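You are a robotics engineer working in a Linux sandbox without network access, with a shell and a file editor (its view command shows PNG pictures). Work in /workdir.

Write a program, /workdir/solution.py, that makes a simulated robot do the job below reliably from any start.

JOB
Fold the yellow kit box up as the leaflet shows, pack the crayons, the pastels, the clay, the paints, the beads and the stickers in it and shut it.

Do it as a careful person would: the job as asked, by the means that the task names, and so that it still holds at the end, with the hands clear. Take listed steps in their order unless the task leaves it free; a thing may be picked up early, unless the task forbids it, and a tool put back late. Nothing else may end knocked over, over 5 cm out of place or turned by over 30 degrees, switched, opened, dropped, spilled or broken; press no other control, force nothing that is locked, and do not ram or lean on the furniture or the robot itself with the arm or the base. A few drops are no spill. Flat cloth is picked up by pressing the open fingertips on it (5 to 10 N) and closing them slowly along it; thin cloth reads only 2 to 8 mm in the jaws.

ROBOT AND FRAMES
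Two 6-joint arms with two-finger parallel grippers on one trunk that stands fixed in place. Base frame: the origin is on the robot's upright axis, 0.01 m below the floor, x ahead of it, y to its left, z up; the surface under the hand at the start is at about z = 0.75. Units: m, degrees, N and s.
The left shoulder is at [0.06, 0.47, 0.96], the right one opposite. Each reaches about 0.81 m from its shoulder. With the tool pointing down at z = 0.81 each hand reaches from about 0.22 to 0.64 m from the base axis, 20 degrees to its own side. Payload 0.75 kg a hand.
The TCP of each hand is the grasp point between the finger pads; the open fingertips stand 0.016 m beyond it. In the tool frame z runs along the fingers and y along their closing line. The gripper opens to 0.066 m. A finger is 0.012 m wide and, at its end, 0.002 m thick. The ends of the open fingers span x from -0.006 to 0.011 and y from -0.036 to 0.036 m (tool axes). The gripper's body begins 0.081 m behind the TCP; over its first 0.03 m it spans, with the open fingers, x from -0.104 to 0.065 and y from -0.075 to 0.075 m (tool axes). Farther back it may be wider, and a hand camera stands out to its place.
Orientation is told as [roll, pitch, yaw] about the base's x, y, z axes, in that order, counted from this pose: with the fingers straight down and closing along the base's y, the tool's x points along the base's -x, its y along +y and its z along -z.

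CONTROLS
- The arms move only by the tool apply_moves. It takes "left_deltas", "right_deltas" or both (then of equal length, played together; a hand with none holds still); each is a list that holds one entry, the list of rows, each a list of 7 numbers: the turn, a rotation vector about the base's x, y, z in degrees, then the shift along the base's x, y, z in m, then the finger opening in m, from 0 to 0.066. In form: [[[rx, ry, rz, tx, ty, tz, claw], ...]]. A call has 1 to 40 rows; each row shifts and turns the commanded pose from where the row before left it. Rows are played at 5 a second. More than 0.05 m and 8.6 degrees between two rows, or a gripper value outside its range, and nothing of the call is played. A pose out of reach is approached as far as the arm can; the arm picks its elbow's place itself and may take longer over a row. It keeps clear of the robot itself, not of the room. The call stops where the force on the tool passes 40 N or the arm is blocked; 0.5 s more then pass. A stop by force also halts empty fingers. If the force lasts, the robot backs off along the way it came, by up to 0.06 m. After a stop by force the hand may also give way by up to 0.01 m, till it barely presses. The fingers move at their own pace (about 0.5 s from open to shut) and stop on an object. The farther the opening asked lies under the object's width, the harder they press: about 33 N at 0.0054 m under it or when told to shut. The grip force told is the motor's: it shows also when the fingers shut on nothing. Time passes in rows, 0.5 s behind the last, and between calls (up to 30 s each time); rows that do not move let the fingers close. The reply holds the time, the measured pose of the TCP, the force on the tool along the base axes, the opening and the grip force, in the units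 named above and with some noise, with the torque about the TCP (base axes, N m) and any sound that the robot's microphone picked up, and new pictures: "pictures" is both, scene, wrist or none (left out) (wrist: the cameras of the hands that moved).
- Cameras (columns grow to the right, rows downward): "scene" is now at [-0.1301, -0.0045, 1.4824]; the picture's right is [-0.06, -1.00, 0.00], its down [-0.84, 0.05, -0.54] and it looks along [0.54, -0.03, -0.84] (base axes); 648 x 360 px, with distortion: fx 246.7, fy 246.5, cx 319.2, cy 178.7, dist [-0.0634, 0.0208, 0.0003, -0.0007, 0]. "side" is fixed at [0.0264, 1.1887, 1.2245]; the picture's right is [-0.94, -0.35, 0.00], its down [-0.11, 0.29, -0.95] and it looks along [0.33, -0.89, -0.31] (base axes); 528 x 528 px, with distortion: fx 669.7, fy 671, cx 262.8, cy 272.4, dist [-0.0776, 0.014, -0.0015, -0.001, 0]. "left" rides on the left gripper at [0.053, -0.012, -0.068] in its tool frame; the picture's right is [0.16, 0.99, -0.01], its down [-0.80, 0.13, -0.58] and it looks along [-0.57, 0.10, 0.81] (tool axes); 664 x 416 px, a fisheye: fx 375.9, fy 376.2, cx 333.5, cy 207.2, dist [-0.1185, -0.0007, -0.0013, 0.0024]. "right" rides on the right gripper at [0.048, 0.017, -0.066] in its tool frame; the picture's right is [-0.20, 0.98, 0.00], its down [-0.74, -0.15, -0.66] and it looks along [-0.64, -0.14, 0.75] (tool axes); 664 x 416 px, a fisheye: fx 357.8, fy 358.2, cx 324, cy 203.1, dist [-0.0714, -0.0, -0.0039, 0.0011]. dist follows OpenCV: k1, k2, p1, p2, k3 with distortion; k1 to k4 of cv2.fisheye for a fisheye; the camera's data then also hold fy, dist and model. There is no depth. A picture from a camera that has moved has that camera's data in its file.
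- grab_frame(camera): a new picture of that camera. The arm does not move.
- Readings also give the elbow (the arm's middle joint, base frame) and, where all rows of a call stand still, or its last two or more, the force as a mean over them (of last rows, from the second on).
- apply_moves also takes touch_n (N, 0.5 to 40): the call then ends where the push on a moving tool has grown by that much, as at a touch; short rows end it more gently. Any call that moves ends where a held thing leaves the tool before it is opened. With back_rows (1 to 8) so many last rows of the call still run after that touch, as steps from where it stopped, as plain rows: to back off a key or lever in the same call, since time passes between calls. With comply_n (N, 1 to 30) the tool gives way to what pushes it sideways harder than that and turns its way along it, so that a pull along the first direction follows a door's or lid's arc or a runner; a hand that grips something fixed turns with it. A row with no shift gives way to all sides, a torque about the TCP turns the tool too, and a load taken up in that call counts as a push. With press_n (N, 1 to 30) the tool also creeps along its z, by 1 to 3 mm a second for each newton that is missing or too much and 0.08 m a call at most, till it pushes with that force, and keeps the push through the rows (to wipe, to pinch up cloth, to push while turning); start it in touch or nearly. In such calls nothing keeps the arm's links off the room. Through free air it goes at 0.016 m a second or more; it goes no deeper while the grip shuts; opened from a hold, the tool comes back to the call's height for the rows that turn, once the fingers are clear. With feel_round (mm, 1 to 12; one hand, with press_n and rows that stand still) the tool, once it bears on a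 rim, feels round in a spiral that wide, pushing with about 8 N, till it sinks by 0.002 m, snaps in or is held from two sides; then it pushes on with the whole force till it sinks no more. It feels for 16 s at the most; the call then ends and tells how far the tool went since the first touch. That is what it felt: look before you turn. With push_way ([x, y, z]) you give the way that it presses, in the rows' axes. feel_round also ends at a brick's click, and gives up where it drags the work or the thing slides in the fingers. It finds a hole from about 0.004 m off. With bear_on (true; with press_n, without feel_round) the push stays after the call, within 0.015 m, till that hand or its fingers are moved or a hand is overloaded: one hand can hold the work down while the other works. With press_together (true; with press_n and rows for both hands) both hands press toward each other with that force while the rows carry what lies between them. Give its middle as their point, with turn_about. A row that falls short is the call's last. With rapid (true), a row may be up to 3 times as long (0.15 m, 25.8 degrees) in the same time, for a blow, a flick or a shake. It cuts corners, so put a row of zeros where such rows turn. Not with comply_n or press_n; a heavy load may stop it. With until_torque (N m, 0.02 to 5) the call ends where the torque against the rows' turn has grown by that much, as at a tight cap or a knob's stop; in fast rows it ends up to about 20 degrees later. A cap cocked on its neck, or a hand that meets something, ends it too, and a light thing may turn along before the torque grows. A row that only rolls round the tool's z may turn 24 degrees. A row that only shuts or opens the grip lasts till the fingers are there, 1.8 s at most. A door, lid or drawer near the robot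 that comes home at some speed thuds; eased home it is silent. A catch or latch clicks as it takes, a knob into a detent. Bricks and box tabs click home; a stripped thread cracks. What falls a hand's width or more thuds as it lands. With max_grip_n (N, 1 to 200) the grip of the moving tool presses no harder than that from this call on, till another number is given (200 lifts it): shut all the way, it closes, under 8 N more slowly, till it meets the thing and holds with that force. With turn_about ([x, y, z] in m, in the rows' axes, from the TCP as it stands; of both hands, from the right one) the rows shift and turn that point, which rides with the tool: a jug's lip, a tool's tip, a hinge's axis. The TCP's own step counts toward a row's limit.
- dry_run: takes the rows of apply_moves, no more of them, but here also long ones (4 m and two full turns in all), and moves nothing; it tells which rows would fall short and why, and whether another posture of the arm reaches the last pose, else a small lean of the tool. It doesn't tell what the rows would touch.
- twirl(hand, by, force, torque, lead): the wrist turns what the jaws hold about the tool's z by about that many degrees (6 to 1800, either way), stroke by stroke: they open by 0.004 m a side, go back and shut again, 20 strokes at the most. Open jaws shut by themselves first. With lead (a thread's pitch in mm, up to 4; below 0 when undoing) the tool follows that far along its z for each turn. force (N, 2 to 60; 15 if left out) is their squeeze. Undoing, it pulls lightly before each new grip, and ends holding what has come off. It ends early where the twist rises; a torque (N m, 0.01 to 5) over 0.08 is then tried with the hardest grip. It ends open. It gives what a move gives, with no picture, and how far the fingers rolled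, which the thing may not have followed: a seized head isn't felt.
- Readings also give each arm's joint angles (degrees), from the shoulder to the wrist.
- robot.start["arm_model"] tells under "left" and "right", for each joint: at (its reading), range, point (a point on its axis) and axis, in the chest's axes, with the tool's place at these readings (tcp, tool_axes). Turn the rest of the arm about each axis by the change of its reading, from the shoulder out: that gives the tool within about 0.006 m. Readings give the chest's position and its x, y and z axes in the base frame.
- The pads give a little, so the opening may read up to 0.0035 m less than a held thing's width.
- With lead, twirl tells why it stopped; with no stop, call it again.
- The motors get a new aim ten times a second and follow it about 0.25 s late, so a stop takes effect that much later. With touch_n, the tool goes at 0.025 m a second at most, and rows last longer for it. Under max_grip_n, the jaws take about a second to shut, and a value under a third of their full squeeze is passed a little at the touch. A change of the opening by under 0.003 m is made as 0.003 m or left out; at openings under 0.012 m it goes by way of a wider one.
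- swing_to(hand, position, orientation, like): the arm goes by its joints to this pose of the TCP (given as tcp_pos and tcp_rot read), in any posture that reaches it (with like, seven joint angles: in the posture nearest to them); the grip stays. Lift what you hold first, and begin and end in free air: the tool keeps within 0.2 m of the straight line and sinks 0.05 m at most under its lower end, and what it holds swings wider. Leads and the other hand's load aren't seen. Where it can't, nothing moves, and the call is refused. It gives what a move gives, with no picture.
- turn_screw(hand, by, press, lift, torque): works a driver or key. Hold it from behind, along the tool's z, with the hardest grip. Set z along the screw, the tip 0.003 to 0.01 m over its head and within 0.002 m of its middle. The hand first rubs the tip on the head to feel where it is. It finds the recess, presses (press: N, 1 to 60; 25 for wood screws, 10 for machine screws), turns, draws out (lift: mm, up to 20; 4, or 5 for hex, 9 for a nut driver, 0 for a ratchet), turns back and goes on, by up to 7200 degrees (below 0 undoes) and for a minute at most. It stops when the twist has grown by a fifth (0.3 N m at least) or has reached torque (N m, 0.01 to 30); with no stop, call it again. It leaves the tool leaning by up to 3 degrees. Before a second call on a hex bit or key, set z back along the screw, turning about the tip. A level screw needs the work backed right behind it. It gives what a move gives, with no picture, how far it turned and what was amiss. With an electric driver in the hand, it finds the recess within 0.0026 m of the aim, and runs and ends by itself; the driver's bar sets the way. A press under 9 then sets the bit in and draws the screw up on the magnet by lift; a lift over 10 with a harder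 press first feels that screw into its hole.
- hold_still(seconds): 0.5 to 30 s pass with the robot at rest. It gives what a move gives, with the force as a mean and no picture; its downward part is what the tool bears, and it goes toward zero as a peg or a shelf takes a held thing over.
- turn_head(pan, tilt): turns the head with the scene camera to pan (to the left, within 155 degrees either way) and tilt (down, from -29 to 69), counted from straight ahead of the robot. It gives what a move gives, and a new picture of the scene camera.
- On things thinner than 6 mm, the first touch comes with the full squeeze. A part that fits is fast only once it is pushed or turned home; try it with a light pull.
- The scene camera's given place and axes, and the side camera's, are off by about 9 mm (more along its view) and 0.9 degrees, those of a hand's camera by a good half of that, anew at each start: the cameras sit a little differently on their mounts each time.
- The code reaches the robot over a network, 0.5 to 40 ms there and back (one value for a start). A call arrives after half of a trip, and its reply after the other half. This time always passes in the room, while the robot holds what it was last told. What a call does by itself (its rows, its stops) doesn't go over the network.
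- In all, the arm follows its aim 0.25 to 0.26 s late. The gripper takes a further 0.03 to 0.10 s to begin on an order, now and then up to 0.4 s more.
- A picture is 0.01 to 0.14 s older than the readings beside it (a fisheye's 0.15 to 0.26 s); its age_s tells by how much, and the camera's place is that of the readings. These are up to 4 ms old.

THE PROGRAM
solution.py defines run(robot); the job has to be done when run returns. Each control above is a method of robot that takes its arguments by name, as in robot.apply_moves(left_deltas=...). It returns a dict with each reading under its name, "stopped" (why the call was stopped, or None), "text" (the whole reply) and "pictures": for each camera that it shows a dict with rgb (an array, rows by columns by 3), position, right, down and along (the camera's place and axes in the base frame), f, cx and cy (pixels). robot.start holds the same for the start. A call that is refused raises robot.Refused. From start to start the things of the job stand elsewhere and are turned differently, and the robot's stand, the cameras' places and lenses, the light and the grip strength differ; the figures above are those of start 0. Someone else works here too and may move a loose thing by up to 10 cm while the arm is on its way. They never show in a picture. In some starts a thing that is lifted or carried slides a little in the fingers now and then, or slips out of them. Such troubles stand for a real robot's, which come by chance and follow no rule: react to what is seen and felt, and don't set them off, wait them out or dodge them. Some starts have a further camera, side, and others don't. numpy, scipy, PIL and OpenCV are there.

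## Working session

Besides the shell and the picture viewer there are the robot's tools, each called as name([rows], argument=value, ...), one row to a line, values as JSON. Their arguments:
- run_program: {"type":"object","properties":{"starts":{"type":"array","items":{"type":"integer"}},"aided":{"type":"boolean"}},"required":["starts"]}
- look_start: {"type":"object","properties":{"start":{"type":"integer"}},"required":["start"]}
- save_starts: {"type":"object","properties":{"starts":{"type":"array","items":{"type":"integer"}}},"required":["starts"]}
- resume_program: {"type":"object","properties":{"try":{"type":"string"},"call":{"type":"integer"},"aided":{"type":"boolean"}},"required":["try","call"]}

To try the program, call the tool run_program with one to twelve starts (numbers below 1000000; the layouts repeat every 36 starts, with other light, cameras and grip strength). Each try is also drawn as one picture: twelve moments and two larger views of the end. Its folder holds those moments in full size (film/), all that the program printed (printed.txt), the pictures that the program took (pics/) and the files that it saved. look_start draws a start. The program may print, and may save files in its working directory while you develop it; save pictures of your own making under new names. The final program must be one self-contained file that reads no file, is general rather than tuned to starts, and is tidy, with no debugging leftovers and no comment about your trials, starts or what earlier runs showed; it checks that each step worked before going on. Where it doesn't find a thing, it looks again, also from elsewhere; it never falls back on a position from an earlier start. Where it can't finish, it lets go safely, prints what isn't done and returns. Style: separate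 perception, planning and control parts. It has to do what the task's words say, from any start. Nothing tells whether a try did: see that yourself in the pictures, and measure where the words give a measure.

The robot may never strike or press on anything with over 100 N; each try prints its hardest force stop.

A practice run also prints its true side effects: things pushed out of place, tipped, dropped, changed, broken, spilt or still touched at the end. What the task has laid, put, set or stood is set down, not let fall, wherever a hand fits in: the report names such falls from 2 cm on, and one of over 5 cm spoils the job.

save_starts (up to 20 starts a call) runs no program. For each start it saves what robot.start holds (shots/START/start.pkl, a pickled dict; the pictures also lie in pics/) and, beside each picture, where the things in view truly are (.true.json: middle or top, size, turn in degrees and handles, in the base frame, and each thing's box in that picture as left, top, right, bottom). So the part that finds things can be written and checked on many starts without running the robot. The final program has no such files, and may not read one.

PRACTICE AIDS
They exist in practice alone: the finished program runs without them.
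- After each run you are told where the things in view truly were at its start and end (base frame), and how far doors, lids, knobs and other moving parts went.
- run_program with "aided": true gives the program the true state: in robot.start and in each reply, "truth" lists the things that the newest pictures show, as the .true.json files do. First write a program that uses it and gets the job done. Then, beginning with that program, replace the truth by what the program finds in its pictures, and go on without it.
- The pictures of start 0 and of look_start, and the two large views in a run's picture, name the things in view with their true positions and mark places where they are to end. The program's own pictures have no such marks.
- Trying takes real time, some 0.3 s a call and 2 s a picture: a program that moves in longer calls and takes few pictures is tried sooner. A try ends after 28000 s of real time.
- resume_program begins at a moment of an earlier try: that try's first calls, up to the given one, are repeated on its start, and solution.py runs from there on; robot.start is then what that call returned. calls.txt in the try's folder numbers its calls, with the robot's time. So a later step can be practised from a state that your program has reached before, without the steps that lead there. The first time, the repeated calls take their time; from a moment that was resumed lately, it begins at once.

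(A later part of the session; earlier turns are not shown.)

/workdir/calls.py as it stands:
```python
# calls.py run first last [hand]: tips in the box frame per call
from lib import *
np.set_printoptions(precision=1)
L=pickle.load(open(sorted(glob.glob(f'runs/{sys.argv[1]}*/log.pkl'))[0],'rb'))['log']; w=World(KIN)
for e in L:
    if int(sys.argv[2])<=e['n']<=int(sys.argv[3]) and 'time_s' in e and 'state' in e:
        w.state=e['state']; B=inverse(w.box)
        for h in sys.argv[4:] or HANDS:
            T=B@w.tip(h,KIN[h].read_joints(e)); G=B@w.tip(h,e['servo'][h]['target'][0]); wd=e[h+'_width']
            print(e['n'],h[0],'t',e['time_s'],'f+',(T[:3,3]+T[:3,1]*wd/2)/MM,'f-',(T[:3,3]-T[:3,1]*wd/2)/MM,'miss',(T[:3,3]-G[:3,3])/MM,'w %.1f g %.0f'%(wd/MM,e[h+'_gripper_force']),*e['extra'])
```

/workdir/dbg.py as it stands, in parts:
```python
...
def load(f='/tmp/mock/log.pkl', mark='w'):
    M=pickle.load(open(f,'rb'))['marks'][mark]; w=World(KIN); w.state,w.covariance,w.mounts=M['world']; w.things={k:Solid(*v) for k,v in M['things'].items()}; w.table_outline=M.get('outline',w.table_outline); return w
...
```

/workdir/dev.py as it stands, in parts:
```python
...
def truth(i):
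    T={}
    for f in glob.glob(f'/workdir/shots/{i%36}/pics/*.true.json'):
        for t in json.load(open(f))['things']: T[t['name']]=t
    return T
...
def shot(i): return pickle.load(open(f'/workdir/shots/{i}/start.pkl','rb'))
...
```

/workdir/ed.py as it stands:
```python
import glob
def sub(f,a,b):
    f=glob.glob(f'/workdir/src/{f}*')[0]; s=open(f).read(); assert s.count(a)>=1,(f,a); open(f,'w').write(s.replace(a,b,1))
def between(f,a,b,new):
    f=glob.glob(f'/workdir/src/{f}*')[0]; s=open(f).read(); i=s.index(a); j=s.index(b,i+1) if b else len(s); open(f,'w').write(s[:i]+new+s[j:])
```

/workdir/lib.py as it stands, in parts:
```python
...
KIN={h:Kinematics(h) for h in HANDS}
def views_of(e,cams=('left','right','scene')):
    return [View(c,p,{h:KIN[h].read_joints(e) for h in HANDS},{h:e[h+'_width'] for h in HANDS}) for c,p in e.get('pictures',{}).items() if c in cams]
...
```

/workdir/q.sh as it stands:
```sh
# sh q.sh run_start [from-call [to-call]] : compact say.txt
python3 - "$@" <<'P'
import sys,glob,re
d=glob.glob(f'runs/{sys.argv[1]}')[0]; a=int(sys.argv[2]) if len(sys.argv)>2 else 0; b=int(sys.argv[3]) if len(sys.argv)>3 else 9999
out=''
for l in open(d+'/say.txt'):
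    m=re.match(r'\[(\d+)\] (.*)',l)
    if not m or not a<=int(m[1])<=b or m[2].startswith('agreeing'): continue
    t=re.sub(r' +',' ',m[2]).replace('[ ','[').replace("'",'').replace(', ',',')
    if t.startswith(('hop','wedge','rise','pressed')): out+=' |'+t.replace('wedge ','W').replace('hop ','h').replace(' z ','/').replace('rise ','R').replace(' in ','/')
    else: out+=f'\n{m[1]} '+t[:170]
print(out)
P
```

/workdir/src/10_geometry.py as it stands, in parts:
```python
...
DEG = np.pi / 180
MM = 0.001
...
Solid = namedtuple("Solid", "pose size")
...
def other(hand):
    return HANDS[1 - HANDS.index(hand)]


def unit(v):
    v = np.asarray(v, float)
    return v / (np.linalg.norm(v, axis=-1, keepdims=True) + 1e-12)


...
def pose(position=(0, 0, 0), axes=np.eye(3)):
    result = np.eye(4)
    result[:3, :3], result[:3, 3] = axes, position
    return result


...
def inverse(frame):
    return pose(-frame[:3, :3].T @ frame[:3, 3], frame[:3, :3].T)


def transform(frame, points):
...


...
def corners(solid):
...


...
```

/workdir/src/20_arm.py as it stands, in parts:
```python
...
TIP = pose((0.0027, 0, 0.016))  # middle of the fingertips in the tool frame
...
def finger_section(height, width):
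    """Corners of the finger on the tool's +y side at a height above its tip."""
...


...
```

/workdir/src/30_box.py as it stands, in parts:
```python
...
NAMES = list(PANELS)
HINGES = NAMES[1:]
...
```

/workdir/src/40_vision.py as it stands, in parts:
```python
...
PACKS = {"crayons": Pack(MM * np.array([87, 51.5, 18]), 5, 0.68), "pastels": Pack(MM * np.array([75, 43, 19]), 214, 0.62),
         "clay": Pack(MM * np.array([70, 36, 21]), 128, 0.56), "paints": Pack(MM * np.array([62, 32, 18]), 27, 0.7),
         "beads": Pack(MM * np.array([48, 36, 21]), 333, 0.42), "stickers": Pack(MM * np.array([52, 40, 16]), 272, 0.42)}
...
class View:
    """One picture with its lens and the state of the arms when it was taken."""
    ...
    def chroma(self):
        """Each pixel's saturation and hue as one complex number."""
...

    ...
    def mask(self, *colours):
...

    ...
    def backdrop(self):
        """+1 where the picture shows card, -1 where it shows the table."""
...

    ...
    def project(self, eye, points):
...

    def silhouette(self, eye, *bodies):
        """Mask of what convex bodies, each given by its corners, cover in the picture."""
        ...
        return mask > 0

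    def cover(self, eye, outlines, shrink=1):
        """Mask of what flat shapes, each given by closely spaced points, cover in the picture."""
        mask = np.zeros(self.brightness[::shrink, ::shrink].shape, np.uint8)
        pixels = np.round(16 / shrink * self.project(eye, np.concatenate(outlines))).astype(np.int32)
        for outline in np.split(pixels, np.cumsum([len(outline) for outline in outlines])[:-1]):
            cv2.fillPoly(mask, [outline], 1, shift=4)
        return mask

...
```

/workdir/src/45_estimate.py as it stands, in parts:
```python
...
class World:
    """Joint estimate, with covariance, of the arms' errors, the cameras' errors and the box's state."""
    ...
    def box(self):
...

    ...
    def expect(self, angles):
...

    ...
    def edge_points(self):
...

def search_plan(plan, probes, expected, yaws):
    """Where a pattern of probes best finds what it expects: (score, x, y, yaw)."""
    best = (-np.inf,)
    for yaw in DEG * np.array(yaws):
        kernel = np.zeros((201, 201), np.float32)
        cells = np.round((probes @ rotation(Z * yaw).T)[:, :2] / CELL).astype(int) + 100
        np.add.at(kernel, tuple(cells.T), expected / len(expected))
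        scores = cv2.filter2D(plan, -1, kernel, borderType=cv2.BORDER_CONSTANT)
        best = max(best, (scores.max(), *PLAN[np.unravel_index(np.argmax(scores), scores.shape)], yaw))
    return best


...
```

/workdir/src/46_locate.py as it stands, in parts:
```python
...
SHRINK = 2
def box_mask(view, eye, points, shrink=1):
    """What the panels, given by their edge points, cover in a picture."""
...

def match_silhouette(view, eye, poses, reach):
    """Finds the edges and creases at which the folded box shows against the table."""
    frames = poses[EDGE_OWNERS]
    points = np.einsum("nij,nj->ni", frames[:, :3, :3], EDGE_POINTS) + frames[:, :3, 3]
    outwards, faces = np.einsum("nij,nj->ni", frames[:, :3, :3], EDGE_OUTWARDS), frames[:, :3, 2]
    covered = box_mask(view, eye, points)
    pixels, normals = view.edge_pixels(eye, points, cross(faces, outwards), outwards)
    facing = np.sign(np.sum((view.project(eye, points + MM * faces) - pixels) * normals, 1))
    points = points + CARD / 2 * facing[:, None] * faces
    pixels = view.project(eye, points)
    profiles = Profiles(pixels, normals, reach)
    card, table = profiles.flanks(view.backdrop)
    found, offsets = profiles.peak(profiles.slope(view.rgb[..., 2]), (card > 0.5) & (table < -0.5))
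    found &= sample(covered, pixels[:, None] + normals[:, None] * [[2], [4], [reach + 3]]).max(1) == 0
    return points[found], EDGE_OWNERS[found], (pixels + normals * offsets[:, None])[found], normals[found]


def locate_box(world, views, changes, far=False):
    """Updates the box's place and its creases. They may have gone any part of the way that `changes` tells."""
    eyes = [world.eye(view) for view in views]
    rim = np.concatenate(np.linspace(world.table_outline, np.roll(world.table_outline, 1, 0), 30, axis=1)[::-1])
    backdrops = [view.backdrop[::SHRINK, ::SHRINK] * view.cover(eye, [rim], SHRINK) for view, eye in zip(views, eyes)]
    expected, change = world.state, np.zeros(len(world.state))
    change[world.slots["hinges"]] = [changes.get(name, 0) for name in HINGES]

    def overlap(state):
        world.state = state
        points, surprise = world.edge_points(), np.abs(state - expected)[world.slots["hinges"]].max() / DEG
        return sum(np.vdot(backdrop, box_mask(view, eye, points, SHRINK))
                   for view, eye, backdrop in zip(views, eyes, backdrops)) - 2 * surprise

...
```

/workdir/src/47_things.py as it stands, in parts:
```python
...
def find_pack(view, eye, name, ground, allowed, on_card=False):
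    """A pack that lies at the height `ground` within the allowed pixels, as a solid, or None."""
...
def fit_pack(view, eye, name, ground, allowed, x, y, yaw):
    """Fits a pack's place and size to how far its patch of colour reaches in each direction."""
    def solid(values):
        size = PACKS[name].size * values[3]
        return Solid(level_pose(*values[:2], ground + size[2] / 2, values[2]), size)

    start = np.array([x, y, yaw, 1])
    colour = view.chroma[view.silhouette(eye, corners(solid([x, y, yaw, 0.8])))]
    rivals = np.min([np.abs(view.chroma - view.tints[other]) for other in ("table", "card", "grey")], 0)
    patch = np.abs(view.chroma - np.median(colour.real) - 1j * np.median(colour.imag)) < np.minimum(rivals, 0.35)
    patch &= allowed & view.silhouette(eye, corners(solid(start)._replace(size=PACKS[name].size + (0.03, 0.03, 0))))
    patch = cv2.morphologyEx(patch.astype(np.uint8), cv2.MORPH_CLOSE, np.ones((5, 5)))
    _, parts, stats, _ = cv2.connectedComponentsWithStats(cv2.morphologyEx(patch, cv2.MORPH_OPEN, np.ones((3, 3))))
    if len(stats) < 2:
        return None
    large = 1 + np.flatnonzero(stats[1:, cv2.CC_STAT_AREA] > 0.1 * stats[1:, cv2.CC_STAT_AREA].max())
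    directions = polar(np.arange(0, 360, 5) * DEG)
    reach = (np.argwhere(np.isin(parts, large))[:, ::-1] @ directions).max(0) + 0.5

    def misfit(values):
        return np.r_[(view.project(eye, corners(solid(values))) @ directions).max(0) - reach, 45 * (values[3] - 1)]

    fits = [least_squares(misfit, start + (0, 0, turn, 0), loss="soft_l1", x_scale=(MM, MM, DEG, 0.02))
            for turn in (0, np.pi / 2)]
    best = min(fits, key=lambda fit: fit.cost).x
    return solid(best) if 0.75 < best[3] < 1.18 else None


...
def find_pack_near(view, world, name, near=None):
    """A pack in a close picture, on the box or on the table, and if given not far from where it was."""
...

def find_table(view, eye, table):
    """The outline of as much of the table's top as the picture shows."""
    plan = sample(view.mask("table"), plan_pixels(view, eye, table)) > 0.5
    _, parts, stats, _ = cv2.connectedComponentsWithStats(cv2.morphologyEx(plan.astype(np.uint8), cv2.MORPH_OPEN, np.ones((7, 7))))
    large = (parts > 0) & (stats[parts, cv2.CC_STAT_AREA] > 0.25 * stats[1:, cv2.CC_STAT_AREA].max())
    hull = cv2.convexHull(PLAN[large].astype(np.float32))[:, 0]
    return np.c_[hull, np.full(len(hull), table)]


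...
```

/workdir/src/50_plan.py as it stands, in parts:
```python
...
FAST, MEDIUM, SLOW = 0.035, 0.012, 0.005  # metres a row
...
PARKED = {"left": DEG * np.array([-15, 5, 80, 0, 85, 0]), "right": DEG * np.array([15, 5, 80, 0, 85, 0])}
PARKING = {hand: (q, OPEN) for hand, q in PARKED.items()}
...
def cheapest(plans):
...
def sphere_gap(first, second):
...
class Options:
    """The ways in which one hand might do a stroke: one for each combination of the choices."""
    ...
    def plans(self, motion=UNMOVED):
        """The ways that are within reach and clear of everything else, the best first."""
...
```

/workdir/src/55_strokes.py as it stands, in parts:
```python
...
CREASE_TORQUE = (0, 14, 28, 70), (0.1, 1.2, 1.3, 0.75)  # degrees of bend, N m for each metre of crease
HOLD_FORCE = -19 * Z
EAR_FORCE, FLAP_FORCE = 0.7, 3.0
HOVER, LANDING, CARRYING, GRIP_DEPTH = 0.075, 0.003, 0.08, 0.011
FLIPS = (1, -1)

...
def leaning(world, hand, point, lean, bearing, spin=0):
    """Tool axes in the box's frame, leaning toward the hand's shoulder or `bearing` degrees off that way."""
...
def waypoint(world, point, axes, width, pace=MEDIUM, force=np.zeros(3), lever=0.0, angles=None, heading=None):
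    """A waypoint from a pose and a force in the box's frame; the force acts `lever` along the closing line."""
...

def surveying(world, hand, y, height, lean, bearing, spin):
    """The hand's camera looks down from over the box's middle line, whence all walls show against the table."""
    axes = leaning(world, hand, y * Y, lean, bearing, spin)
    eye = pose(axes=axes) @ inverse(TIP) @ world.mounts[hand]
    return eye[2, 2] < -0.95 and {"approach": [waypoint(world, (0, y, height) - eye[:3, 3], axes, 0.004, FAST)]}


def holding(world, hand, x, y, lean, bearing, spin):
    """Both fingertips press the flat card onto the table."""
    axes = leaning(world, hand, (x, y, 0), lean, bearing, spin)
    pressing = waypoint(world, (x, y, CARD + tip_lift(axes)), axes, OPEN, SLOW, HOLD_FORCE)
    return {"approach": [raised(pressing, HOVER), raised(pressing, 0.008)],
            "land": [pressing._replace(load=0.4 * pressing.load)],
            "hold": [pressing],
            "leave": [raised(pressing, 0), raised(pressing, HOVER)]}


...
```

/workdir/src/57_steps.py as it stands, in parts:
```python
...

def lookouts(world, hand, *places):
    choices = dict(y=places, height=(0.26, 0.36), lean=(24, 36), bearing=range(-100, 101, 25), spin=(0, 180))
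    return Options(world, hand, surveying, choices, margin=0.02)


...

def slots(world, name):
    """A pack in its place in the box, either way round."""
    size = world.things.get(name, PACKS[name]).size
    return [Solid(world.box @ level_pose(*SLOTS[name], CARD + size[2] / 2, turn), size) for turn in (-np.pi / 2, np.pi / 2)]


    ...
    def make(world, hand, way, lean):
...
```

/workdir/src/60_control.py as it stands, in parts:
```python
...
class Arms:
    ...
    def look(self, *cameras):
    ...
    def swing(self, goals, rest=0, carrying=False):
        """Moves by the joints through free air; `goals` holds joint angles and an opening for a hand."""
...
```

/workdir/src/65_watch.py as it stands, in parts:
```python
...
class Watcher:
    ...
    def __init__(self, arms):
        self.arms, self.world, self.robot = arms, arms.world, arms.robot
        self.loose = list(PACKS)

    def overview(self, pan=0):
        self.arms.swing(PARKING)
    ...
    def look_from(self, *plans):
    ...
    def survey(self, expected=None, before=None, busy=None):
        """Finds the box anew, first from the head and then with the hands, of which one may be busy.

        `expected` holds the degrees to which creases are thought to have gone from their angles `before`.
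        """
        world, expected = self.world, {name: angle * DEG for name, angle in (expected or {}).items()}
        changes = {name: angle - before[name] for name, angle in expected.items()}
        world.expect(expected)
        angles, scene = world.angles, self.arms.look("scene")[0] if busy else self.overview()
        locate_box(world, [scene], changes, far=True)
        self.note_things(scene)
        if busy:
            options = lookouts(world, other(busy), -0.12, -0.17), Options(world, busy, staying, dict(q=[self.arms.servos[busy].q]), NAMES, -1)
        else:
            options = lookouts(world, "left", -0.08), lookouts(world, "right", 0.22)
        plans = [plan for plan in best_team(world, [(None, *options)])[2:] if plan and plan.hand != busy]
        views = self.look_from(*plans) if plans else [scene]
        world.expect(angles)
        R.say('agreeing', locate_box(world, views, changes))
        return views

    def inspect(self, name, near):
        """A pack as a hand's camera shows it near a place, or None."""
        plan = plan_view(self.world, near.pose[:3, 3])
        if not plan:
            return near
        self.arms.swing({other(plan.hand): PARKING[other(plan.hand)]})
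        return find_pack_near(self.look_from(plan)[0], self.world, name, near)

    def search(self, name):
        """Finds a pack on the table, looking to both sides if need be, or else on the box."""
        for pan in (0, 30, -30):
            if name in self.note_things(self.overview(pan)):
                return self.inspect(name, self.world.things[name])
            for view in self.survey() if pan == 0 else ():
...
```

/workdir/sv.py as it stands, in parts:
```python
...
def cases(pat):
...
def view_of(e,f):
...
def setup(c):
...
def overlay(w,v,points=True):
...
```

View /workdir/v/m.png

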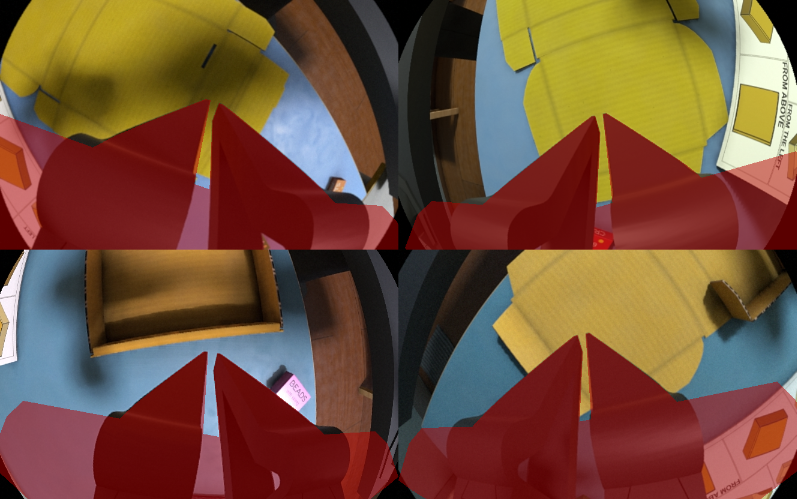

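```bash
cd /workdir && cat > /tmp/p.py <<'E'
import sys; sys.path.insert(0,'/workdir')
from ed import *
sub('46','''def match_silhouette''','''def open_table(view, eye, world, shrink):
    """Mask of the table's top without what the fingers hide from their own camera."""
    rim = np.concatenate(np.linspace(world.table_outline, np.roll(world.table_outline, -1, 0), 20, axis=1))
    hidden = view.hidden(world.mounts[view.camera])[::shrink, ::shrink] if view.camera in HANDS else False
    return view.cover(eye, [rim], shrink) > hidden


def rival_states(world, changes):
    """The box's edge points as they are expected and in states that might be mistaken for that."""
    expected, hinges, rivals = world.state, world.slots["hinges"], []
    units, change = np.eye(len(expected)), np.array([changes.get(name, 0) for name in HINGES])
    for step in (0, *units[world.slots["box"][2:5]] * [[2 * DEG], [5 * MM], [5 * MM]], -change @ units[hinges],
                 *8 * DEG * units[hinges[np.abs(change) > 12 * DEG]].repeat(2, 0)):
        world.state = expected + step
        rivals.append(world.edge_points())
    world.state = expected
    return rivals


def telling_pixels(view, eye, world, rivals):
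    """For each rival state, in how many pixels it would differ from the first in a picture from `eye`."""
    masks = np.array([box_mask(view, eye, points, 4) for points in rivals])
    return np.sum((masks[1:] != masks[0]) & open_table(view, eye, world, 4), (1, 2))


def match_silhouette''')
between('46','    rim = np.concatenate(np.linspace(world.table_outline, np.roll(world.table_outline, 1, 0), 30','    expected, change','''    backdrops = [view.backdrop[::SHRINK, ::SHRINK] * open_table(view, eye, world, SHRINK) for view, eye in zip(views, eyes)]
''')
sub('40','''    def cover(self''','''    def hidden(self, mount):
        """Mask of the fingers in the picture of their own camera."""
        width = self.widths[self.camera]
        blade = np.concatenate([finger_section(height, width) for height in np.arange(0, 0.061, 0.01)])
        root = np.array(list(itertools.product((-0.02, 0.022), width / 2 + np.linspace(0, 0.034, 4), (-0.042, -0.07))))
        return self.silhouette(mount, blade, root, blade * [1, -1, 1], root * [1, -1, 1])

    def cover(self''')
between('55','def surveying','def holding','''def surveying(world, hand, x, y, lean, bearing, spin):
    """The hand's camera looks down on the box, past the shut fingers."""
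    axes = leaning(world, hand, (x, y, 0), lean, bearing, spin)
    eye = pose(axes=axes) @ inverse(TIP) @ world.mounts[hand]
    return eye[2, 2] < -0.95 and {"approach": [waypoint(world, (x, y, 0.3) - eye[:3, 3], axes, AJAR, FAST)]}


''')
sub('55','FLIPS = (1, -1)','AJAR = 0.004\nFLIPS = (1, -1)')
between('57','def lookouts','def slots','''def first_eye(world, plan):
    return plan.stroke["approach"][0].tip @ inverse(TIP) @ world.mounts[plan.hand]


def plan_survey(world, cameras, changes, busy):
    """Lookouts for the hands from which their cameras tell most about the box. `busy` holds the joints of a hand that stays."""
    rivals, choices = rival_states(world, changes), []
    for hand, places in (("left", (-0.19, -0.1, -0.01)), ("right", (0.11, 0.22, 0.33))):
        lookouts = Options(world, hand, surveying, dict(x=(-0.04, 0.04, 0.12), y=places, lean=(22, 34),
                                                        bearing=range(-60, 61, 30), spin=(0, 180)), margin=0.02)
        stay = Options(world, hand, staying, dict(q=[busy.get(hand, PARKED[hand])]), NAMES, -1).plans()
        choices.append([(plan, np.zeros(len(rivals) - 1)) for plan in stay]
                       + [(plan, telling_pixels(cameras[hand], first_eye(world, plan), world, rivals))
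                          for plan in (() if hand in busy else lookouts.plans())])

    def cost(pair):
        (first, some), (second, more) = pair
        return first.cost + second.cost - np.log(5 + some + more).sum() - np.log((50 + some.sum()) * (50 + more.sum()))

    for (first, _), (second, _) in sorted(itertools.product(*choices), key=cost):
        if sphere_gap(first.spheres, second.spheres) > 0.025:
            return [plan for plan in (first, second) if plan.make.func is surveying]
    return []


def plan_view(world, point):
    """An easy way for either hand to look steeply down at a point."""
    choices = dict(target=[transform(inverse(world.box), point)], distance=(0.2, 0.25), lean=(10, 25, 40),
                   bearing=(-60, -30, 0, 30, 60), spin=(0, 180))
    return cheapest(plan._replace(cost=plan.cost + 10 * (1 - unit(first_eye(world, plan)[:3, 3] - point)[2]))
                    for hand in HANDS for plan in Options(world, hand, viewing, choices, margin=0.015).plans())


''')
between('65','''        if busy:
            options''','''        views = self.look_from''','''        plans = plan_survey(world, self.cameras, changes, {busy: self.arms.servos[busy].q} if busy else {})
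''')
sub('65','''        self.loose = list(PACKS)
''','''        self.loose = list(PACKS)
        self.cameras = {view.camera: View(view.camera, view.lens, view.joints, {view.camera: AJAR}) for view in arms.look(*HANDS)}
''')
E
python3 /tmp/p.py && cat > d1.py <<'E'
from sv import *
rows=[]
for a in sys.argv[1:]:
    run,n=a.split(':'); c=[c for c in cases(run) if c['n']==int(n)][0]; w,V=setup(c)
    _,expected,before,busy,_=c['survey']; expected={n:a*DEG for n,a in (expected or {}).items()}; changes={n:a-before[n] for n,a in expected.items()}; w.expect(expected)
    cams={v.camera:v for v in V[1:]}; t=time.time(); P=plan_survey(w,cams,changes,{}); print(a,'%.1fs'%(time.time()-t),[(p.hand,round(p.cost,1),list(p.make.keywords.values())) for p in P])
    ims=[]
    for p in P:
        v=cams[p.hand]; e=first_eye(w,p); im=np.zeros((416,664,3),np.uint8); im[open_table(v,e,w,1)]=(160,110,60); im[box_mask(v,e,w.edge_points())>0]=(0,200,220)
        for q in v.project(e,w.edge_points()): cv2.circle(im,tuple(np.round(q).astype(int)),2,(0,0,255),-1)
        im[v.hidden(w.mounts[p.hand])]//=4; ims.append(im)
    rows.append(np.vstack(ims))
cv2.imwrite('v/m.png',cv2.resize(np.hstack(rows),None,fx=.4,fy=.4,interpolation=cv2.INTER_AREA))
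E
python3 d1.py 061_start5:72 061_start21:150 061_start3:155 061_start0:312 061_start0:414
```

```text
061_start5:72 0.3s [('left', np.float64(0.2), [0.12, -0.01, 22, 60, 180]), ('right', np.float64(0.5), [0.04, 0.22, 34, 30, 180])]
061_start21:150 0.3s [('left', np.float64(0.5), [0.04, -0.1, 34, 60, 180]), ('right', np.float64(0.2), [-0.04, 0.22, 22, -30, 180])]
061_start3:155 0.4s [('left', np.float64(0.3), [0.12, -0.01, 22, 30, 180]), ('right', np.float64(0.2), [-0.04, 0.11, 22, 30, 180])]
061_start0:312 0.2s [('left', np.float64(0.2), [-0.04, -0.01, 22, 30, 180]), ('right', np.float64(0.6), [0.04, 0.33, 34, -60, 180])]
061_start0:414 0.2s [('left', np.float64(0.2), [-0.04, -0.01, 22, 30, 180]), ('right', np.float64(0.4), [-0.04, 0.33, 34, 60, 180])]
```

View /workdir/v/m.png

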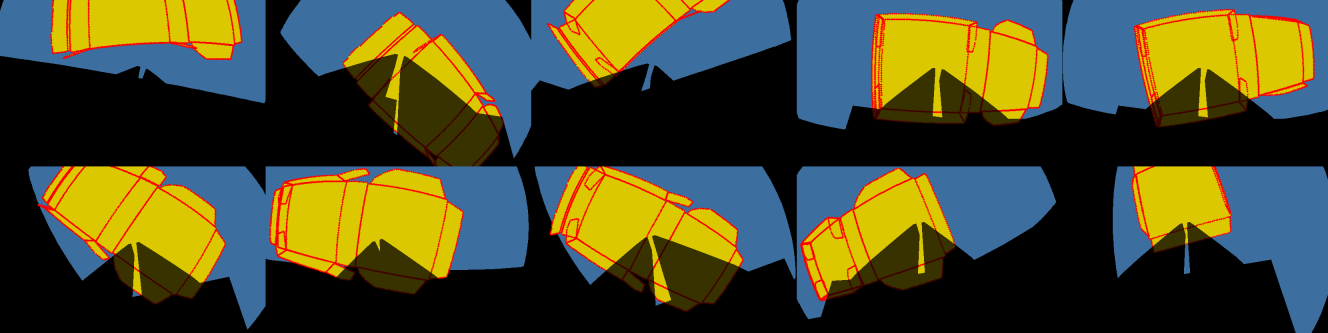

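```bash
cd /workdir && for s in 0 3 4 11; do echo "# $s"; sh q.sh 061_start$s | sed -n '/mark f1/,/mark f2/p' | grep "stand\|roll\|squeeze\|rock\|!\|plan" | sed 's/ [lr]be=[-0-9.]*//g; s/ [lr]s=[-0-9.]*//g' | cut -c1-120; done; sh q.sh 061_start4 | grep "wt=" | head -1;  sh q.sh 061_start11 | grep "wt=" | head -1
```

```text
# 0
181 plan front_loc l 0.07 [0,1] r 0.35 [0.0,0.06,28,25,180]
188 stand l at [1.8 -75.9 70. ] miss [1.8 1.6 -0.6] push [-0.3 1.7 1.6] F [8 -5 4] w 66
189 stand TRUE fw=91.2 iw=1.4 lfe=95.1 rfe=95.4 wt=28.7
190 roll l at [-1.7 -66. 53.6] miss [-1.7 9.8 19.5] push [-2.4 0.2 -17.7] F [13 -6 23] w 39
191 roll TRUE fw=79.3 iw=3.4 lfe=93.1 rfe=93.7 wt=92.1
192 ! stopped in row 5 (left hand): FORCE at 50 N (the readings are from aft
199 plan front_loc l 0.07 [0,1] r 0.35 [0.0,0.06,28,25,180]
209 stand l at [0.5 -76.6 69.5] miss [0.5 0.9 -1.2] push [-0.6 2. 1.6] F [9 -5 5] w 66
210 stand TRUE fw=90.8 iw=1.5 lfe=94.8 rfe=94.6 wt=49.5
211 ! stopped in row 2 (right hand): FORCE at 40 N (the readings are from af
218 plan front_loc l 0.07 [0,1] r 0.35 [0.0,0.06,28,25,180]
227 stand l at [2.3 -76.5 68. ] miss [2.3 1. -2.7] push [-1.4 2.5 1.4] F [9 -5 5] w 66
228 stand TRUE fw=91.1 iw=1.4 lfe=96.3 rfe=96.5 wt=48.2
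229 roll l at [-1.2 -75.7 35.4] miss [-1.2 0.1 1.3] push [-1.3 0.9 -5.4] F [4 -3 7] w 34
230 roll TRUE fw=90.6 iw=24.1 lfe=93.2 rfe=93.2 wt=97.9
231 ! stopped in row 5 (left hand): the held thing left the tool; the comman
233 squeeze l at [-0.7 -88.8 8.4] miss [-0.7 -5.3 -0.1] push [-0.2 1. -0.2] F [-10 3 -3] w 8
234 squeeze TRUE fw=89.9 iw=109.0 lfe=89.6 rfe=89.6 wt=71.2
235 rock l at [-0.1 -89.1 8.3] miss [-0.1 -1.1 -1.2] push [-0. 0.2 0.7] F [10 -5 3] w 8
236 rock TRUE fw=90.0 iw=106.5 lfe=89.6 rfe=89.6 wt=73.8
238 ! heard: click,click
# 3
155 plan front_loc l 0.56 [-10,1] r 0.16 [0.0,0.06,15,25,180]
161 stand l at [2.2 -76.4 70.5] miss [2.2 1.1 -0.5] push [0.1 0.4 1.1] F [2 -7 6] w 66
162 stand TRUE fw=89.5 iw=3.1 lfe=95.1 rfe=95.1 wt=42.6
163 roll l at [0.7 -75.4 32.3] miss [0.7 0.3 -2.6] push [-0.6 1.7 -2.7] F [-1 5 2] w 37
164 roll TRUE fw=89.1 iw=56.3 lfe=91.3 rfe=91.3 wt=73.1
166 squeeze l at [1. -86.7 3.9] miss [1. -3.2 -5.5] push [-0.6 1.9 2.3] F [-7 16 -5] w 8
167 squeeze TRUE fw=90.0 iw=110.0 lfe=89.6 rfe=89.6 wt=70.1
168 rock l at [4. -91. 6.2] miss [4. -3. -4.2] push [-0.9 1.5 2. ] F [7 -19 2] w 8
169 rock TRUE tilt 1 bw=0.8 fw=90.0 iw=108.4 lfe=89.6 rfe=89.6 wt=71.8
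172 ! heard: click,click
# 4
191 plan front_loc l 0.18 [-10,1] r 0.16 [0.0,0.06,15,25,180]
197 stand l at [2.7 -79.3 69.4] miss [2.7 -1.8 -1.7] push [-2.2 6. -1.2] F [7 -8 6] w 66
198 stand TRUE fw=89.9 iw=3.8 lfe=95.6 rfe=95.0 wt=43.8
199 roll l at [0.4 -76.9 33.6] miss [0.4 -1.1 -1.3] push [0.6 -1.2 -0.8] F [6 -11 5] w 34
200 roll TRUE fw=89.9 iw=48.8 lfe=92.8 rfe=92.8 wt=79.5
202 squeeze l at [-1.4 -88.7 9.7] miss [-1.4 -5.2 0.4] push [0.5 0.4 0.6] F [-1 -2 -2] w 8
203 squeeze TRUE fw=90.3 iw=109.2 lfe=89.8 rfe=89.8 wt=70.9
204 rock l at [0.1 -89.9 8.5] miss [0.1 -1.9 -1.9] push [0.5 -0.6 2.2] F [8 -12 3] w 8
205 rock TRUE fw=90.0 iw=106.9 lfe=89.6 rfe=89.6 wt=73.4
208 ! heard: click,click
# 11
176 plan front_loc l 0.06 [0,1] r 0.17 [0.0,0.06,15,-25,180]
184 stand l at [1.5 -77.7 71.5] miss [1.5 -0.2 0.9] push [-1. 2.4 0.9] F [9 -3 4] w 66
185 stand TRUE fw=91.1 iw=1.4 lfe=95.3 rfe=94.8 wt=27.0
186 roll l at [-3.5 -61.2 55.2] miss [-3.5 14.6 21.1] push [-2.7 -0.9 -21.6] F [15 -4 28] w 37
187 roll TRUE fw=85.9 iw=1.4 lfe=104.7 rfe=103.1 wt=86.7
188 ! stopped in row 5 (left hand): FORCE at 50 N (the readings are from aft
195 plan front_loc l 0.06 [0,1] r 0.17 [0.0,0.06,15,-25,180]
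204 stand l at [0.8 -78.7 68. ] miss [0.8 -1.2 -2.6] push [-0.9 2.5 1.9] F [8 -5 4] w 66
205 stand TRUE fw=90.5 iw=1.4 lfe=96.7 rfe=90.0 wt=49.3
206 roll l at [-2. -77.6 33.7] miss [-2. -1.8 -0.4] push [0.2 0.4 -2.9] F [8 -3 9] w 34
207 roll TRUE fw=90.5 iw=26.3 lfe=92.2 rfe=90.0 wt=98.4
208 ! stopped in row 5 (left hand): the held thing left the tool; the comman
210 squeeze l at [2. -89.9 4.2] miss [2. -6.4 -4.3] push [0.8 0.7 4.6] F [-11 1 -4] w 8
211 squeeze TRUE fw=90.0 iw=109.0 lfe=89.6 rfe=89.6 wt=71.1
212 rock l at [1.7 -89.9 5.4] miss [1.7 -1.9 -4.1] push [-0. 0.2 3.6] F [11 -5 1] w 8
213 rock TRUE fw=90.0 iw=101.4 lfe=89.6 rfe=89.6 wt=79.1
215 ! heard: click,click
191 seen err 0.1 0.3 -0.3 fw=39/38 wt=28/46 iw=21/4
176 seen err 0.0 -0.2 -0.0 fw=53/53 wt=15/28 iw=13/1
```

```bash
cd /workdir && cat > fs.py <<'E'
# readings over a limit
from lib import *
lim=float(sys.argv[2])
for d in sorted(glob.glob(f'runs/{sys.argv[1]}')):
    L=pickle.load(open(d+'/log.pkl','rb'))['log']; out=[]; last={}
    for e in L[1:]:
        for h in HANDS:
            if h+'_wrist_force' in e and 'servo' in e:
                F=np.linalg.norm(e[h+'_wrist_force'])
                if F>lim:
                    if h in last and e['n']-last[h][0]<12: last[h][0]=e['n']; last[h][2]=max(last[h][2],round(F))
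                    else: last[h]=[e['n'],h[0],round(F),'load',round(e['servo'][h]['target'][2][2]),'elb',round(e['servo'][h]['q'][2]/DEG)]; out.append(last[h])
    print(d,*[' '.join(map(str,o))+';' for o in out])
E
python3 fs.py '061*' 28; python3 calls.py 061_start0 203 211 right | cut -c1-170; sh q.sh 061_start4 215 | cut -c1-200;  sh q.sh 061_start11 220 | cut -c1-230
```

```text
runs/061_start0 62 r 29 load -19 elb 77; 107 l 32 load -19 elb 77; 171 r 31 load -19 elb 72; 241 r 31 load -19 elb 83; 239 l 32 load -18 elb 73; 257 l 31 load -19 elb 82; 275 l 29 load -19 elb 82; 323 l 31 load -19 elb 54; 361 l 30 load -19 elb 52; 408 l 29 load -19 elb 62;
runs/061_start11 58 r 32 load -19 elb 69; 55 l 29 load -8 elb 106; 94 l 32 load -19 elb 74; 166 r 31 load -19 elb 83; 186 l 32 load -3 elb 96; 204 r 29 load -19 elb 83; 308 l 35 load -19 elb 63; 345 l 36 load -19 elb 66;
runs/061_start21 60 l 33 load -19 elb 83; 96 r 29 load -19 elb 79; 161 r 29 load -19 elb 99;
runs/061_start3 58 l 29 load -19 elb 83; 90 r 33 load -19 elb 74; 148 r 29 load -19 elb 77; 285 l 34 load -19 elb 69; 313 l 31 load -19 elb 74; 349 l 28 load -19 elb 81;
runs/061_start4 42 r 31 load -19 elb 104; 99 r 32 load -5 elb 130; 106 l 29 load -19 elb 73; 172 r 29 load -19 elb 89; 210 r 30 load -19 elb 85; 208 l 32 load -18 elb 72; 288 l 32 load -19 elb 56; 305 l 28 load -19 elb 59;
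runs/061_start5
203 r t 451.5 f+ [-31.8  62.2   9.7] f- [34.1 60.6 10. ] miss [ 1.2  1.4 -3.4] w 65.9 g 0
204 r t 452.5 f+ [-31.8  62.2   9.6] f- [34.1 60.6  9.9] miss [ 1.2  1.4 -3.5] w 65.9 g 0
205 r t 453.4 f+ [-31.8  62.2   9.6] f- [34.1 60.6  9.9] miss [ 1.2  1.4 -3.5] w 65.9 g 0
206 r t 454.3 f+ [-31.2  63.5   5.8] f- [34.7 62.1  6.3] miss [ 1.7  2.8 -2.2] w 65.9 g 0
207 r t 455.2 f+ [-31.3  63.4   5.7] f- [34.6 62.   6.2] miss [ 1.6  2.7 -0.1] w 65.9 g 0
208 r t 456.2 f+ [-31.4  63.5   5.8] f- [34.5 62.5  6.3] miss [1.6 3.  0.1] w 65.9 g 0
209 r t 457.9 f+ [-31.4  63.6   5.8] f- [34.5 62.6  6.3] miss [1.5 3.1 0.1] w 65.9 g 0
211 r t 458.7 f+ [-31.2  63.4   5.7] f- [34.7 62.3  6.1] miss [ 1.7  2.9 -0.1] w 65.9 g 0 stopped in row 2 (right hand): the force on the tool passed its limit at 40 N (t

216 seen err 0.1 -1.5 -0.1 fw=93/90 wt=67/79 iw=95/100 rs=91/nan rfe=89/90 ls=88/nan lfe=89/90
216 == mark f2 t 463.0
216 plan ear_foldi r 0.77 [right back ear,30,50,-1] l 0.44 [0.0,-0.01,28,-25,180]
231 seen err -0.9 -0.3 -0.3 rbe=84/nan
231 plan ear_foldi r 1.71 [left back ear,30,75,-1] l 0.44 [0.0,-0.01,28,-25,180]
248 seen err -1.2 0.2 -0.5 lbe=89/nan
248 == mark b t 539.5
248 plan dragging l 0.23 [left side,-0.05,-18,1]
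262 seen err -1.0 -0.2 -0.1 lbe=89/82
262 plan flap_fold r 0.03 [lid flap,-0.05,0,-1,0] l 0.88 [-0.04,0.17,28,-25,180] |h-2.8/-0.4 |W0.9/-0.3 |R3.4/1.1 |h-0.5/-0.4 |W-0.2/-0.3 |h-0.7/-0.1 |W1.3/-0.6
294 seen err -0.9 -0.4 -0.1 lf=52/55 lbe=89/82
294 plan flap_fold r 0.64 [left lid wing,0,30,1,20] l 0.72 [0.0,0.17,28,-25,0] |h-1.0/1.1 |W3.2/1.5 |R4.5/3.2 |h-3.0/-1.0 |h-2.8/-0.4 |W0.5/2.0 |h-2.3/-0.6 |W4.0/2.8
327 seen err -0.0 -1.6 0.4 llw=104/100
327 plan dragging l 0.04 [left side,-0.05,0,1]
340 seen err 0.2 -1.2 0.5
340 plan flap_fold r 0.63 [right lid wing,0.025,30,-1,0] l 1.75 [0.04,0.2,38,-25,180] |h-0.3/-0.5 |W1.0/0.1 |R3.4/0.8 |h-0.7/-0.6 |W-0.0/0.0 |h-0.5/-0.7 |W0.5/0.3
365 ! stopped in row 11 (right hand): FORCE at 41 N (the readings are from a
365 FAILED stopped in row 11 (right hand): the force on the tool passed its limit at 41 N (
372 seen err 0.1 -2.0 0.1 rlw=56/53
372 plan flap_fold r 0.12 [right lid wing,0.05,10,-1,20] l 1.68 [0.0,0.17,28,-25,0]
388 seen err 0.1 -1.9 0.2 rlw=102/99
388 == mark w t 819.6
393 pack crayons False True
398 pack crayons False True
403 pack crayons False True
408 pack crayons False True
413 pack crayons False True
418 pack crayons False True
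423 pack crayons False True
428 pack crayons False True
428 Traceback run:2263 experiment:2322 pack_box:2190 pack:2176 Failure(the crayons cannot be brought into the box)

224 seen err 1.1 0.1 0.2 fw=88/90 wt=47/80 iw=115/99 rs=92/90 rfe=82/90 ls=87/89 lfe=82/90
224 == mark f2 t 470.1
224 plan ear_foldi r 0.63 [left back ear,30,50,-1] l 0.15 [0.0,-0.01,15,-50,180]
243 seen err -1.4 -0.5 -0.2 lbe=84/78
243 plan dragging l 0.06 [right side,0,0,-1]
258 seen err -1.2 -0.8 0.4
258 plan ear_foldi r 1.10 [right back ear,30,-50,1] l 0.59 [-0.04,-0.01,15,50,0]
276 seen err -1.7 -0.9 0.5 rbe=76/nan
276 == mark b t 584.7
276 plan flap_fold r 0.06 [lid flap,-0.05,0,-1,20] l 0.58 [0.0,0.17,28,0,0] |h-1.8/1.7 |W1.2/1.3 |R3.0/1.3 |h-1.9/0.2 |W-0.3/0.4 |h-1.0/0.6 |W1.6/0.1
314 seen err -1.2 -0.9 0.5 lf=47/54
314 plan flap_fold r 0.09 [left lid wing,0.025,10,-1,20] l 0.61 [0.04,0.2,28,25,180] |h-3.5/-0.9 |h-1.7/-1.7 |W3.5/0.4 |R3.0/3.5 |h-1.2/-1.1 |W0.2/0.3 |h-2.6/-1.1 |W-0.1/0.6
351 seen err -1.1 -1.1 0.6 llw=66/1
351 plan flap_fold r 0.08 [left lid wing,0.05,10,-1,20] l 0.51 [0.04,0.2,28,0,0]
369 seen err -1.3 -0.8 0.5 llw=65/1
369 plan flap_fold r 0.08 [left lid wing,0.05,10,-1,20] l 0.52 [0.04,0.2,28,0,0]
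387 seen err -1.5 -0.9 0.5 llw=65/1
387 plan flap_fold r 0.08 [left lid wing,0.05,10,-1,20] l 0.52 [0.04,0.2,28,0,0]
407 seen err -1.1 -0.8 0.5 llw=65/1
407 plan flap_fold r 0.08 [left lid wing,0.05,10,-1,20] l 0.53 [0.04,0.2,28,0,0]
425 seen err -1.4 -0.9 0.6 llw=66/1
425 Traceback run:2263 experiment:2322 fold_box:2180 work_off:2124 Failure(the left lid wing does not stay folded)
```

```bash
cd /workdir && cat > pk.py <<'E'
# inspect cases: pk.py pattern  (all)  |  pk.py run:n ...
from sv import *
def inspections(pat):
    for d in sorted(glob.glob(f'/workdir/runs/{pat}')):
        P=pickle.load(open(d+'/log.pkl','rb')); L=P['log']
        files=[f for f in sorted(glob.glob(d+'/pics/*.png'),key=lambda f:int(os.path.basename(f).split('_')[0])) if '/000_' not in f and 'side' not in f]
        E=[e for e in L[1:] if e['pictures']]; M=next(iter(P['marks'].values()),None)
        for e,f in zip(E,files[-len(E):]):
            if 'inspect' in e and M:
                w=World(KIN); w.state=e['state'].copy(); w.mounts=e['mounts']; w.table_outline=M['outline']; name,near,_=e['inspect']
                T=[t for t in e.get('truth',()) if t['name']==name]
                yield os.path.basename(d),e['n'],view_of(e,f),w,name,Solid(*near),T and M['offset'] is not None and (transform(M['offset'],T[0]['centre']),T[0]['yaw'],T[0]['size'])
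if __name__=='__main__':
    ims=[]
    for a in sys.argv[1:]:
        pat,*ns=a.split(':')
        for run,n,v,w,name,near,T in inspections(pat):
            if ns and str(n) not in ns: continue
            p=find_pack_near(v,w,name,near)
            err=p and T and np.r_[(p.pose[:3,3]-T[0])[:2]/MM,(np.arctan2(p.pose[1,0],p.pose[0,0])/DEG-T[1]+45)%90-45,(p.size[1]-min(T[2][:2]))/MM]
            if ns or not p or (T and np.abs(err).max()>4):
                print(run,n,name,err); im=overlay(w,v,False)
                for s,c in ((near,(255,255,255)),(p,(0,255,0))):
                    if s:
                        for q in v.project(w.eye(v),corners(s)): cv2.circle(im,tuple(np.round(q).astype(int)),3,c,-1)
                pal=np.array([(0,0,255),(255,0,0),(0,200,0),(0,120,255),(200,150,255),(160,0,120),(200,170,120),(0,220,220),(128,128,128),(0,0,0)],np.uint8)
                ims.append(np.vstack([im[:260,130:530],pal[v.labels][:260,130:530]]))
    if ims: cv2.imwrite('v/m.png',cv2.resize(np.hstack(ims[:6]),None,fx=.65,fy=.65,interpolation=cv2.INTER_AREA))
E
python3 pk.py 061_start4:393 061_start3:506 061_start0:493
```

```text
061_start4 393 crayons None
061_start3 506 stickers None
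061_start0 493 beads None
```

View /workdir/v/m.png

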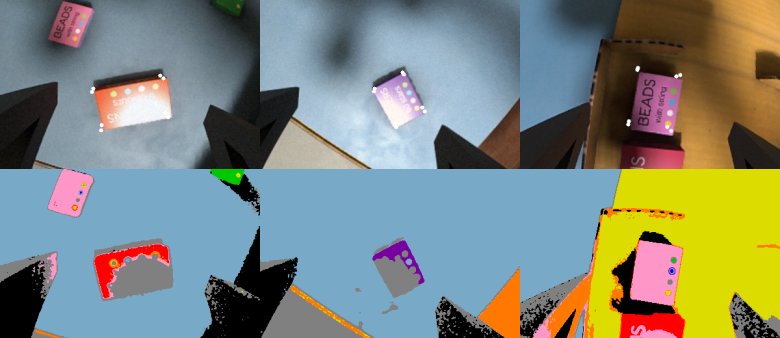

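```bash
cd /workdir && cat > /tmp/p.py <<'E'
import sys; sys.path.insert(0,'/workdir')
from ed import *
sub('47','''    colour = view.chroma[view.silhouette(eye, corners(solid([x, y, yaw, 0.8])))]
''','''    core = view.silhouette(eye, corners(solid([x, y, yaw, 0.8])))
    colour = view.chroma[core]
''')
between('47','    _, parts, stats, _ = cv2.connectedComponentsWithStats(cv2.morphologyEx(patch','    directions = ','''    _, parts = cv2.connectedComponents(cv2.morphologyEx(patch, cv2.MORPH_OPEN, np.ones((3, 3))))
    patch = np.isin(parts, parts[core & (parts > 0)])
    if not patch.any():
        return None
''')
sub('47','np.argwhere(np.isin(parts, large))','np.argwhere(patch)')
sub('47','''def find_table''','''def plainness(view, world, name, pack):
    """The share of a pack that shows in its colour; glare or a poor fit lessens it."""
    return view.mask(name)[view.silhouette(world.eye(view), corners(pack))].mean() if pack else 0


def find_table''')
between('57','def plan_view','def slots','''def plan_views(world, point):
    """Easy ways for either hand to look steeply down at a point, each from another direction."""
    def direction(plan):
        return unit(first_eye(world, plan)[:3, 3] - point)

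    choices = dict(target=[transform(inverse(world.box), point)], distance=(0.2, 0.25), lean=(10, 25, 40, 55),
                   bearing=(-60, -30, 0, 30, 60), spin=(0, 180))
    plans = [plan._replace(cost=plan.cost + 10 * (1 - direction(plan)[2]))
             for hand in HANDS for plan in Options(world, hand, viewing, choices, margin=0.015).plans()]
    while plans:
        best = cheapest(plans)
        yield best
        plans = [plan for plan in plans if direction(plan) @ direction(best) < np.cos(18 * DEG)]


''')
between('65','    def inspect','    def search','''    def inspect(self, name, near):
        """A pack as the hands' cameras show it near a place, or None."""
        world, best, pack = self.world, -1, near
        for plan in itertools.islice(plan_views(world, near.pose[:3, 3]), 3):
            self.arms.swing({other(plan.hand): PARKING[other(plan.hand)]})
            view, = self.look_from(plan)
            found = find_pack_near(view, world, name, near)
            best, pack = max((best, pack), (plainness(view, world, name, found), found), key=lambda entry: entry[0])
            if best > 0.62:
                break
        return pack

''')
sub('55','HOLD_FORCE = -19','HOLD_FORCE = -17')
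E
python3 /tmp/p.py && sed -i 's/^            if ns or not p or/            if not ns: print(name[:3],"%.2f"%plainness(v,w,name,p),end="; ")\n            if ns or not p or/' pk.py && python3 pk.py '061*' | sed 's/061_start. [0-9]* [a-z]* None//' | tr -d '\n'
```

```text
cra 0.76; cra 0.64; cra 0.68; bea 0.85; bea 0.00; bea 0.93; sti 0.93; sti 0.94; pas 0.77; pas 0.78; cla 0.88; cla 0.78; pai 0.92; pai 0.93; cra 0.86; cra 0.78; cla 0.89; cla 0.86; bea 0.92; bea 0.90; pas 0.73; pas 0.70; pai 0.81; pai 0.86; sti 0.00; sti 0.00; sti 0.00; sti 0.00; sti 0.00; sti 0.00; sti 0.00; sti 0.00; cra 0.00; cra 0.00; cra 0.00; cra 0.00; cra 0.00; cra 0.00; cra 0.00; cra 0.00; 
```

```bash
cd /workdir && cat > d1.py <<'E'
from pk import *
import lib
for run,n,v,w,name,near,T in inspections('061_start0'):
    if n!=493: continue
    f=lib.fit_pack; ls=lib.least_squares
    def g(*a): print('fit',a[3],a[5:],near.pose[:2,3]); return f(*a)
    def l(*a,**k): r=ls(*a,**k); print(r.x,r.cost); return r
    lib.fit_pack=g; lib.least_squares=l; cc=cv2.connectedComponents
    def c2(x): cv2.imwrite('v/m.png',x[:260,130:530]*255); return cc(x)
    cv2.connectedComponents=c2
    print(find_pack_near(v,w,name,near))
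E
python3 d1.py
```

```text
fit 0.7519118717137533 (np.float64(0.452), np.float64(0.0040000000000000036), np.float64(1.5707963267948966)) [ 0.4566 -0.0008]
[0.4482 0.0116 1.7399 1.2493] 362.86577328029415
[0.4476 0.0118 2.9624 1.3007] 632.2883860036859
None
```

View /workdir/v/m.png

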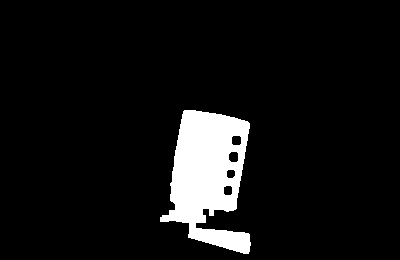

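```bash
cd /workdir && cat > /tmp/p.py <<'E'
import sys; sys.path.insert(0,'/workdir')
from ed import *
between('47','    patch = cv2.morphologyEx(patch.astype','    patch = np.isin','''    patch &= view.brightness > 0.2 * np.median(view.brightness[core])
    _, parts = cv2.connectedComponents(cv2.morphologyEx(patch.astype(np.uint8), cv2.MORPH_OPEN, np.ones((3, 3))))
''')
E
cp src/47_things.py /tmp/47_old.py; cat > d2.py <<'E'
# pack errors in wrist and scene views
from pk import *
E=[];S=[]
for pat in ('059*','061*'):
  for run,n,v,w,name,near,T in inspections(pat):
    p=find_pack_near(v,w,name,near)
    if p and T: E.append(np.r_[(p.pose[:3,3]-T[0])[:2]/MM,(np.arctan2(p.pose[1,0],p.pose[0,0])/DEG-T[1]+90)%180-90,(p.size[1]-min(T[2][:2]))/MM])
for i in range(0,40,2):
    s=shot(i); v=views_of(s,['scene'])[0]; t=truth(i)
    for name in PACKS:
        p=name in t and find_pack(v,v.given_pose,name,t[name]['foot_top_z'][0],True)
        if p: S.append(np.r_[(np.arctan2(p.pose[1,0],p.pose[0,0])/DEG-t[name]['yaw']+90)%180-90,(p.size[1]-min(t[name]['size'][:2]))/MM])
E=np.array(E);S=np.array(S); print(len(E),E.mean(0),E.std(0),np.abs(E).max(0),'| scene',len(S),np.median(np.abs(S),0),np.median(S,0))
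E
python3 d2.py; python3 /tmp/p.py; python3 d2.py; sed -n '/^def fit_pack/,/^def box_sil/p' src/47_things.py
```

```text
35 [ 0.4765  0.0862  0.5656 -0.4606] [1.8642 2.0866 0.8152 1.2738] [4.7245 5.8425 3.018  3.1618] | scene 114 [2.0614 1.8297] [ 0.2582 -1.7922]
36 [ 0.3481 -0.144   0.816  -0.6981] [1.9199 1.94   0.8736 1.0355] [5.763  7.6575 4.6502 2.8847] | scene 114 [2.1169 1.8297] [ 0.2272 -1.811 ]
def fit_pack(view, eye, name, ground, allowed, x, y, yaw):
    """Fits a pack's place and size to how far its patch of colour reaches in each direction."""
    def solid(values):
        size = PACKS[name].size * values[3]
        return Solid(level_pose(*values[:2], ground + size[2] / 2, values[2]), size)

    start = np.array([x, y, yaw, 1])
    core = view.silhouette(eye, corners(solid([x, y, yaw, 0.8])))
    colour = view.chroma[core]
    rivals = np.min([np.abs(view.chroma - view.tints[other]) for other in ("table", "card", "grey")], 0)
    patch = np.abs(view.chroma - np.median(colour.real) - 1j * np.median(colour.imag)) < np.minimum(rivals, 0.35)
    patch &= allowed & view.silhouette(eye, corners(solid(start)._replace(size=PACKS[name].size + (0.03, 0.03, 0))))
    patch &= view.brightness > 0.2 * np.median(view.brightness[core])
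    _, parts = cv2.connectedComponents(cv2.morphologyEx(patch.astype(np.uint8), cv2.MORPH_OPEN, np.ones((3, 3))))
    patch = np.isin(parts, parts[core & (parts > 0)])
    if not patch.any():
        return None
    directions = polar(np.arange(0, 360, 5) * DEG)
    reach = (np.argwhere(patch)[:, ::-1] @ directions).max(0) + 0.5

    def misfit(values):
        return np.r_[(view.project(eye, corners(solid(values))) @ directions).max(0) - reach, 45 * (values[3] - 1)]

    fits = [least_squares(misfit, start + (0, 0, turn, 0), loss="soft_l1", x_scale=(MM, MM, DEG, 0.02))
            for turn in (0, np.pi / 2)]
    best = min(fits, key=lambda fit: fit.cost).x
    return solid(best) if 0.75 < best[3] < 1.18 else None


def box_silhouette(view, world):
```

```bash
cd /workdir && python3 pk.py '059*' '061_start0' | grep -o "0[0-9][0-9]_start.*"
```

```text
059_start9 286 crayons [-4.7245  0.4764  0.6284 -0.0456]
059_start9 355 clay [ 5.763   7.6575  4.6502 -2.1942]
```

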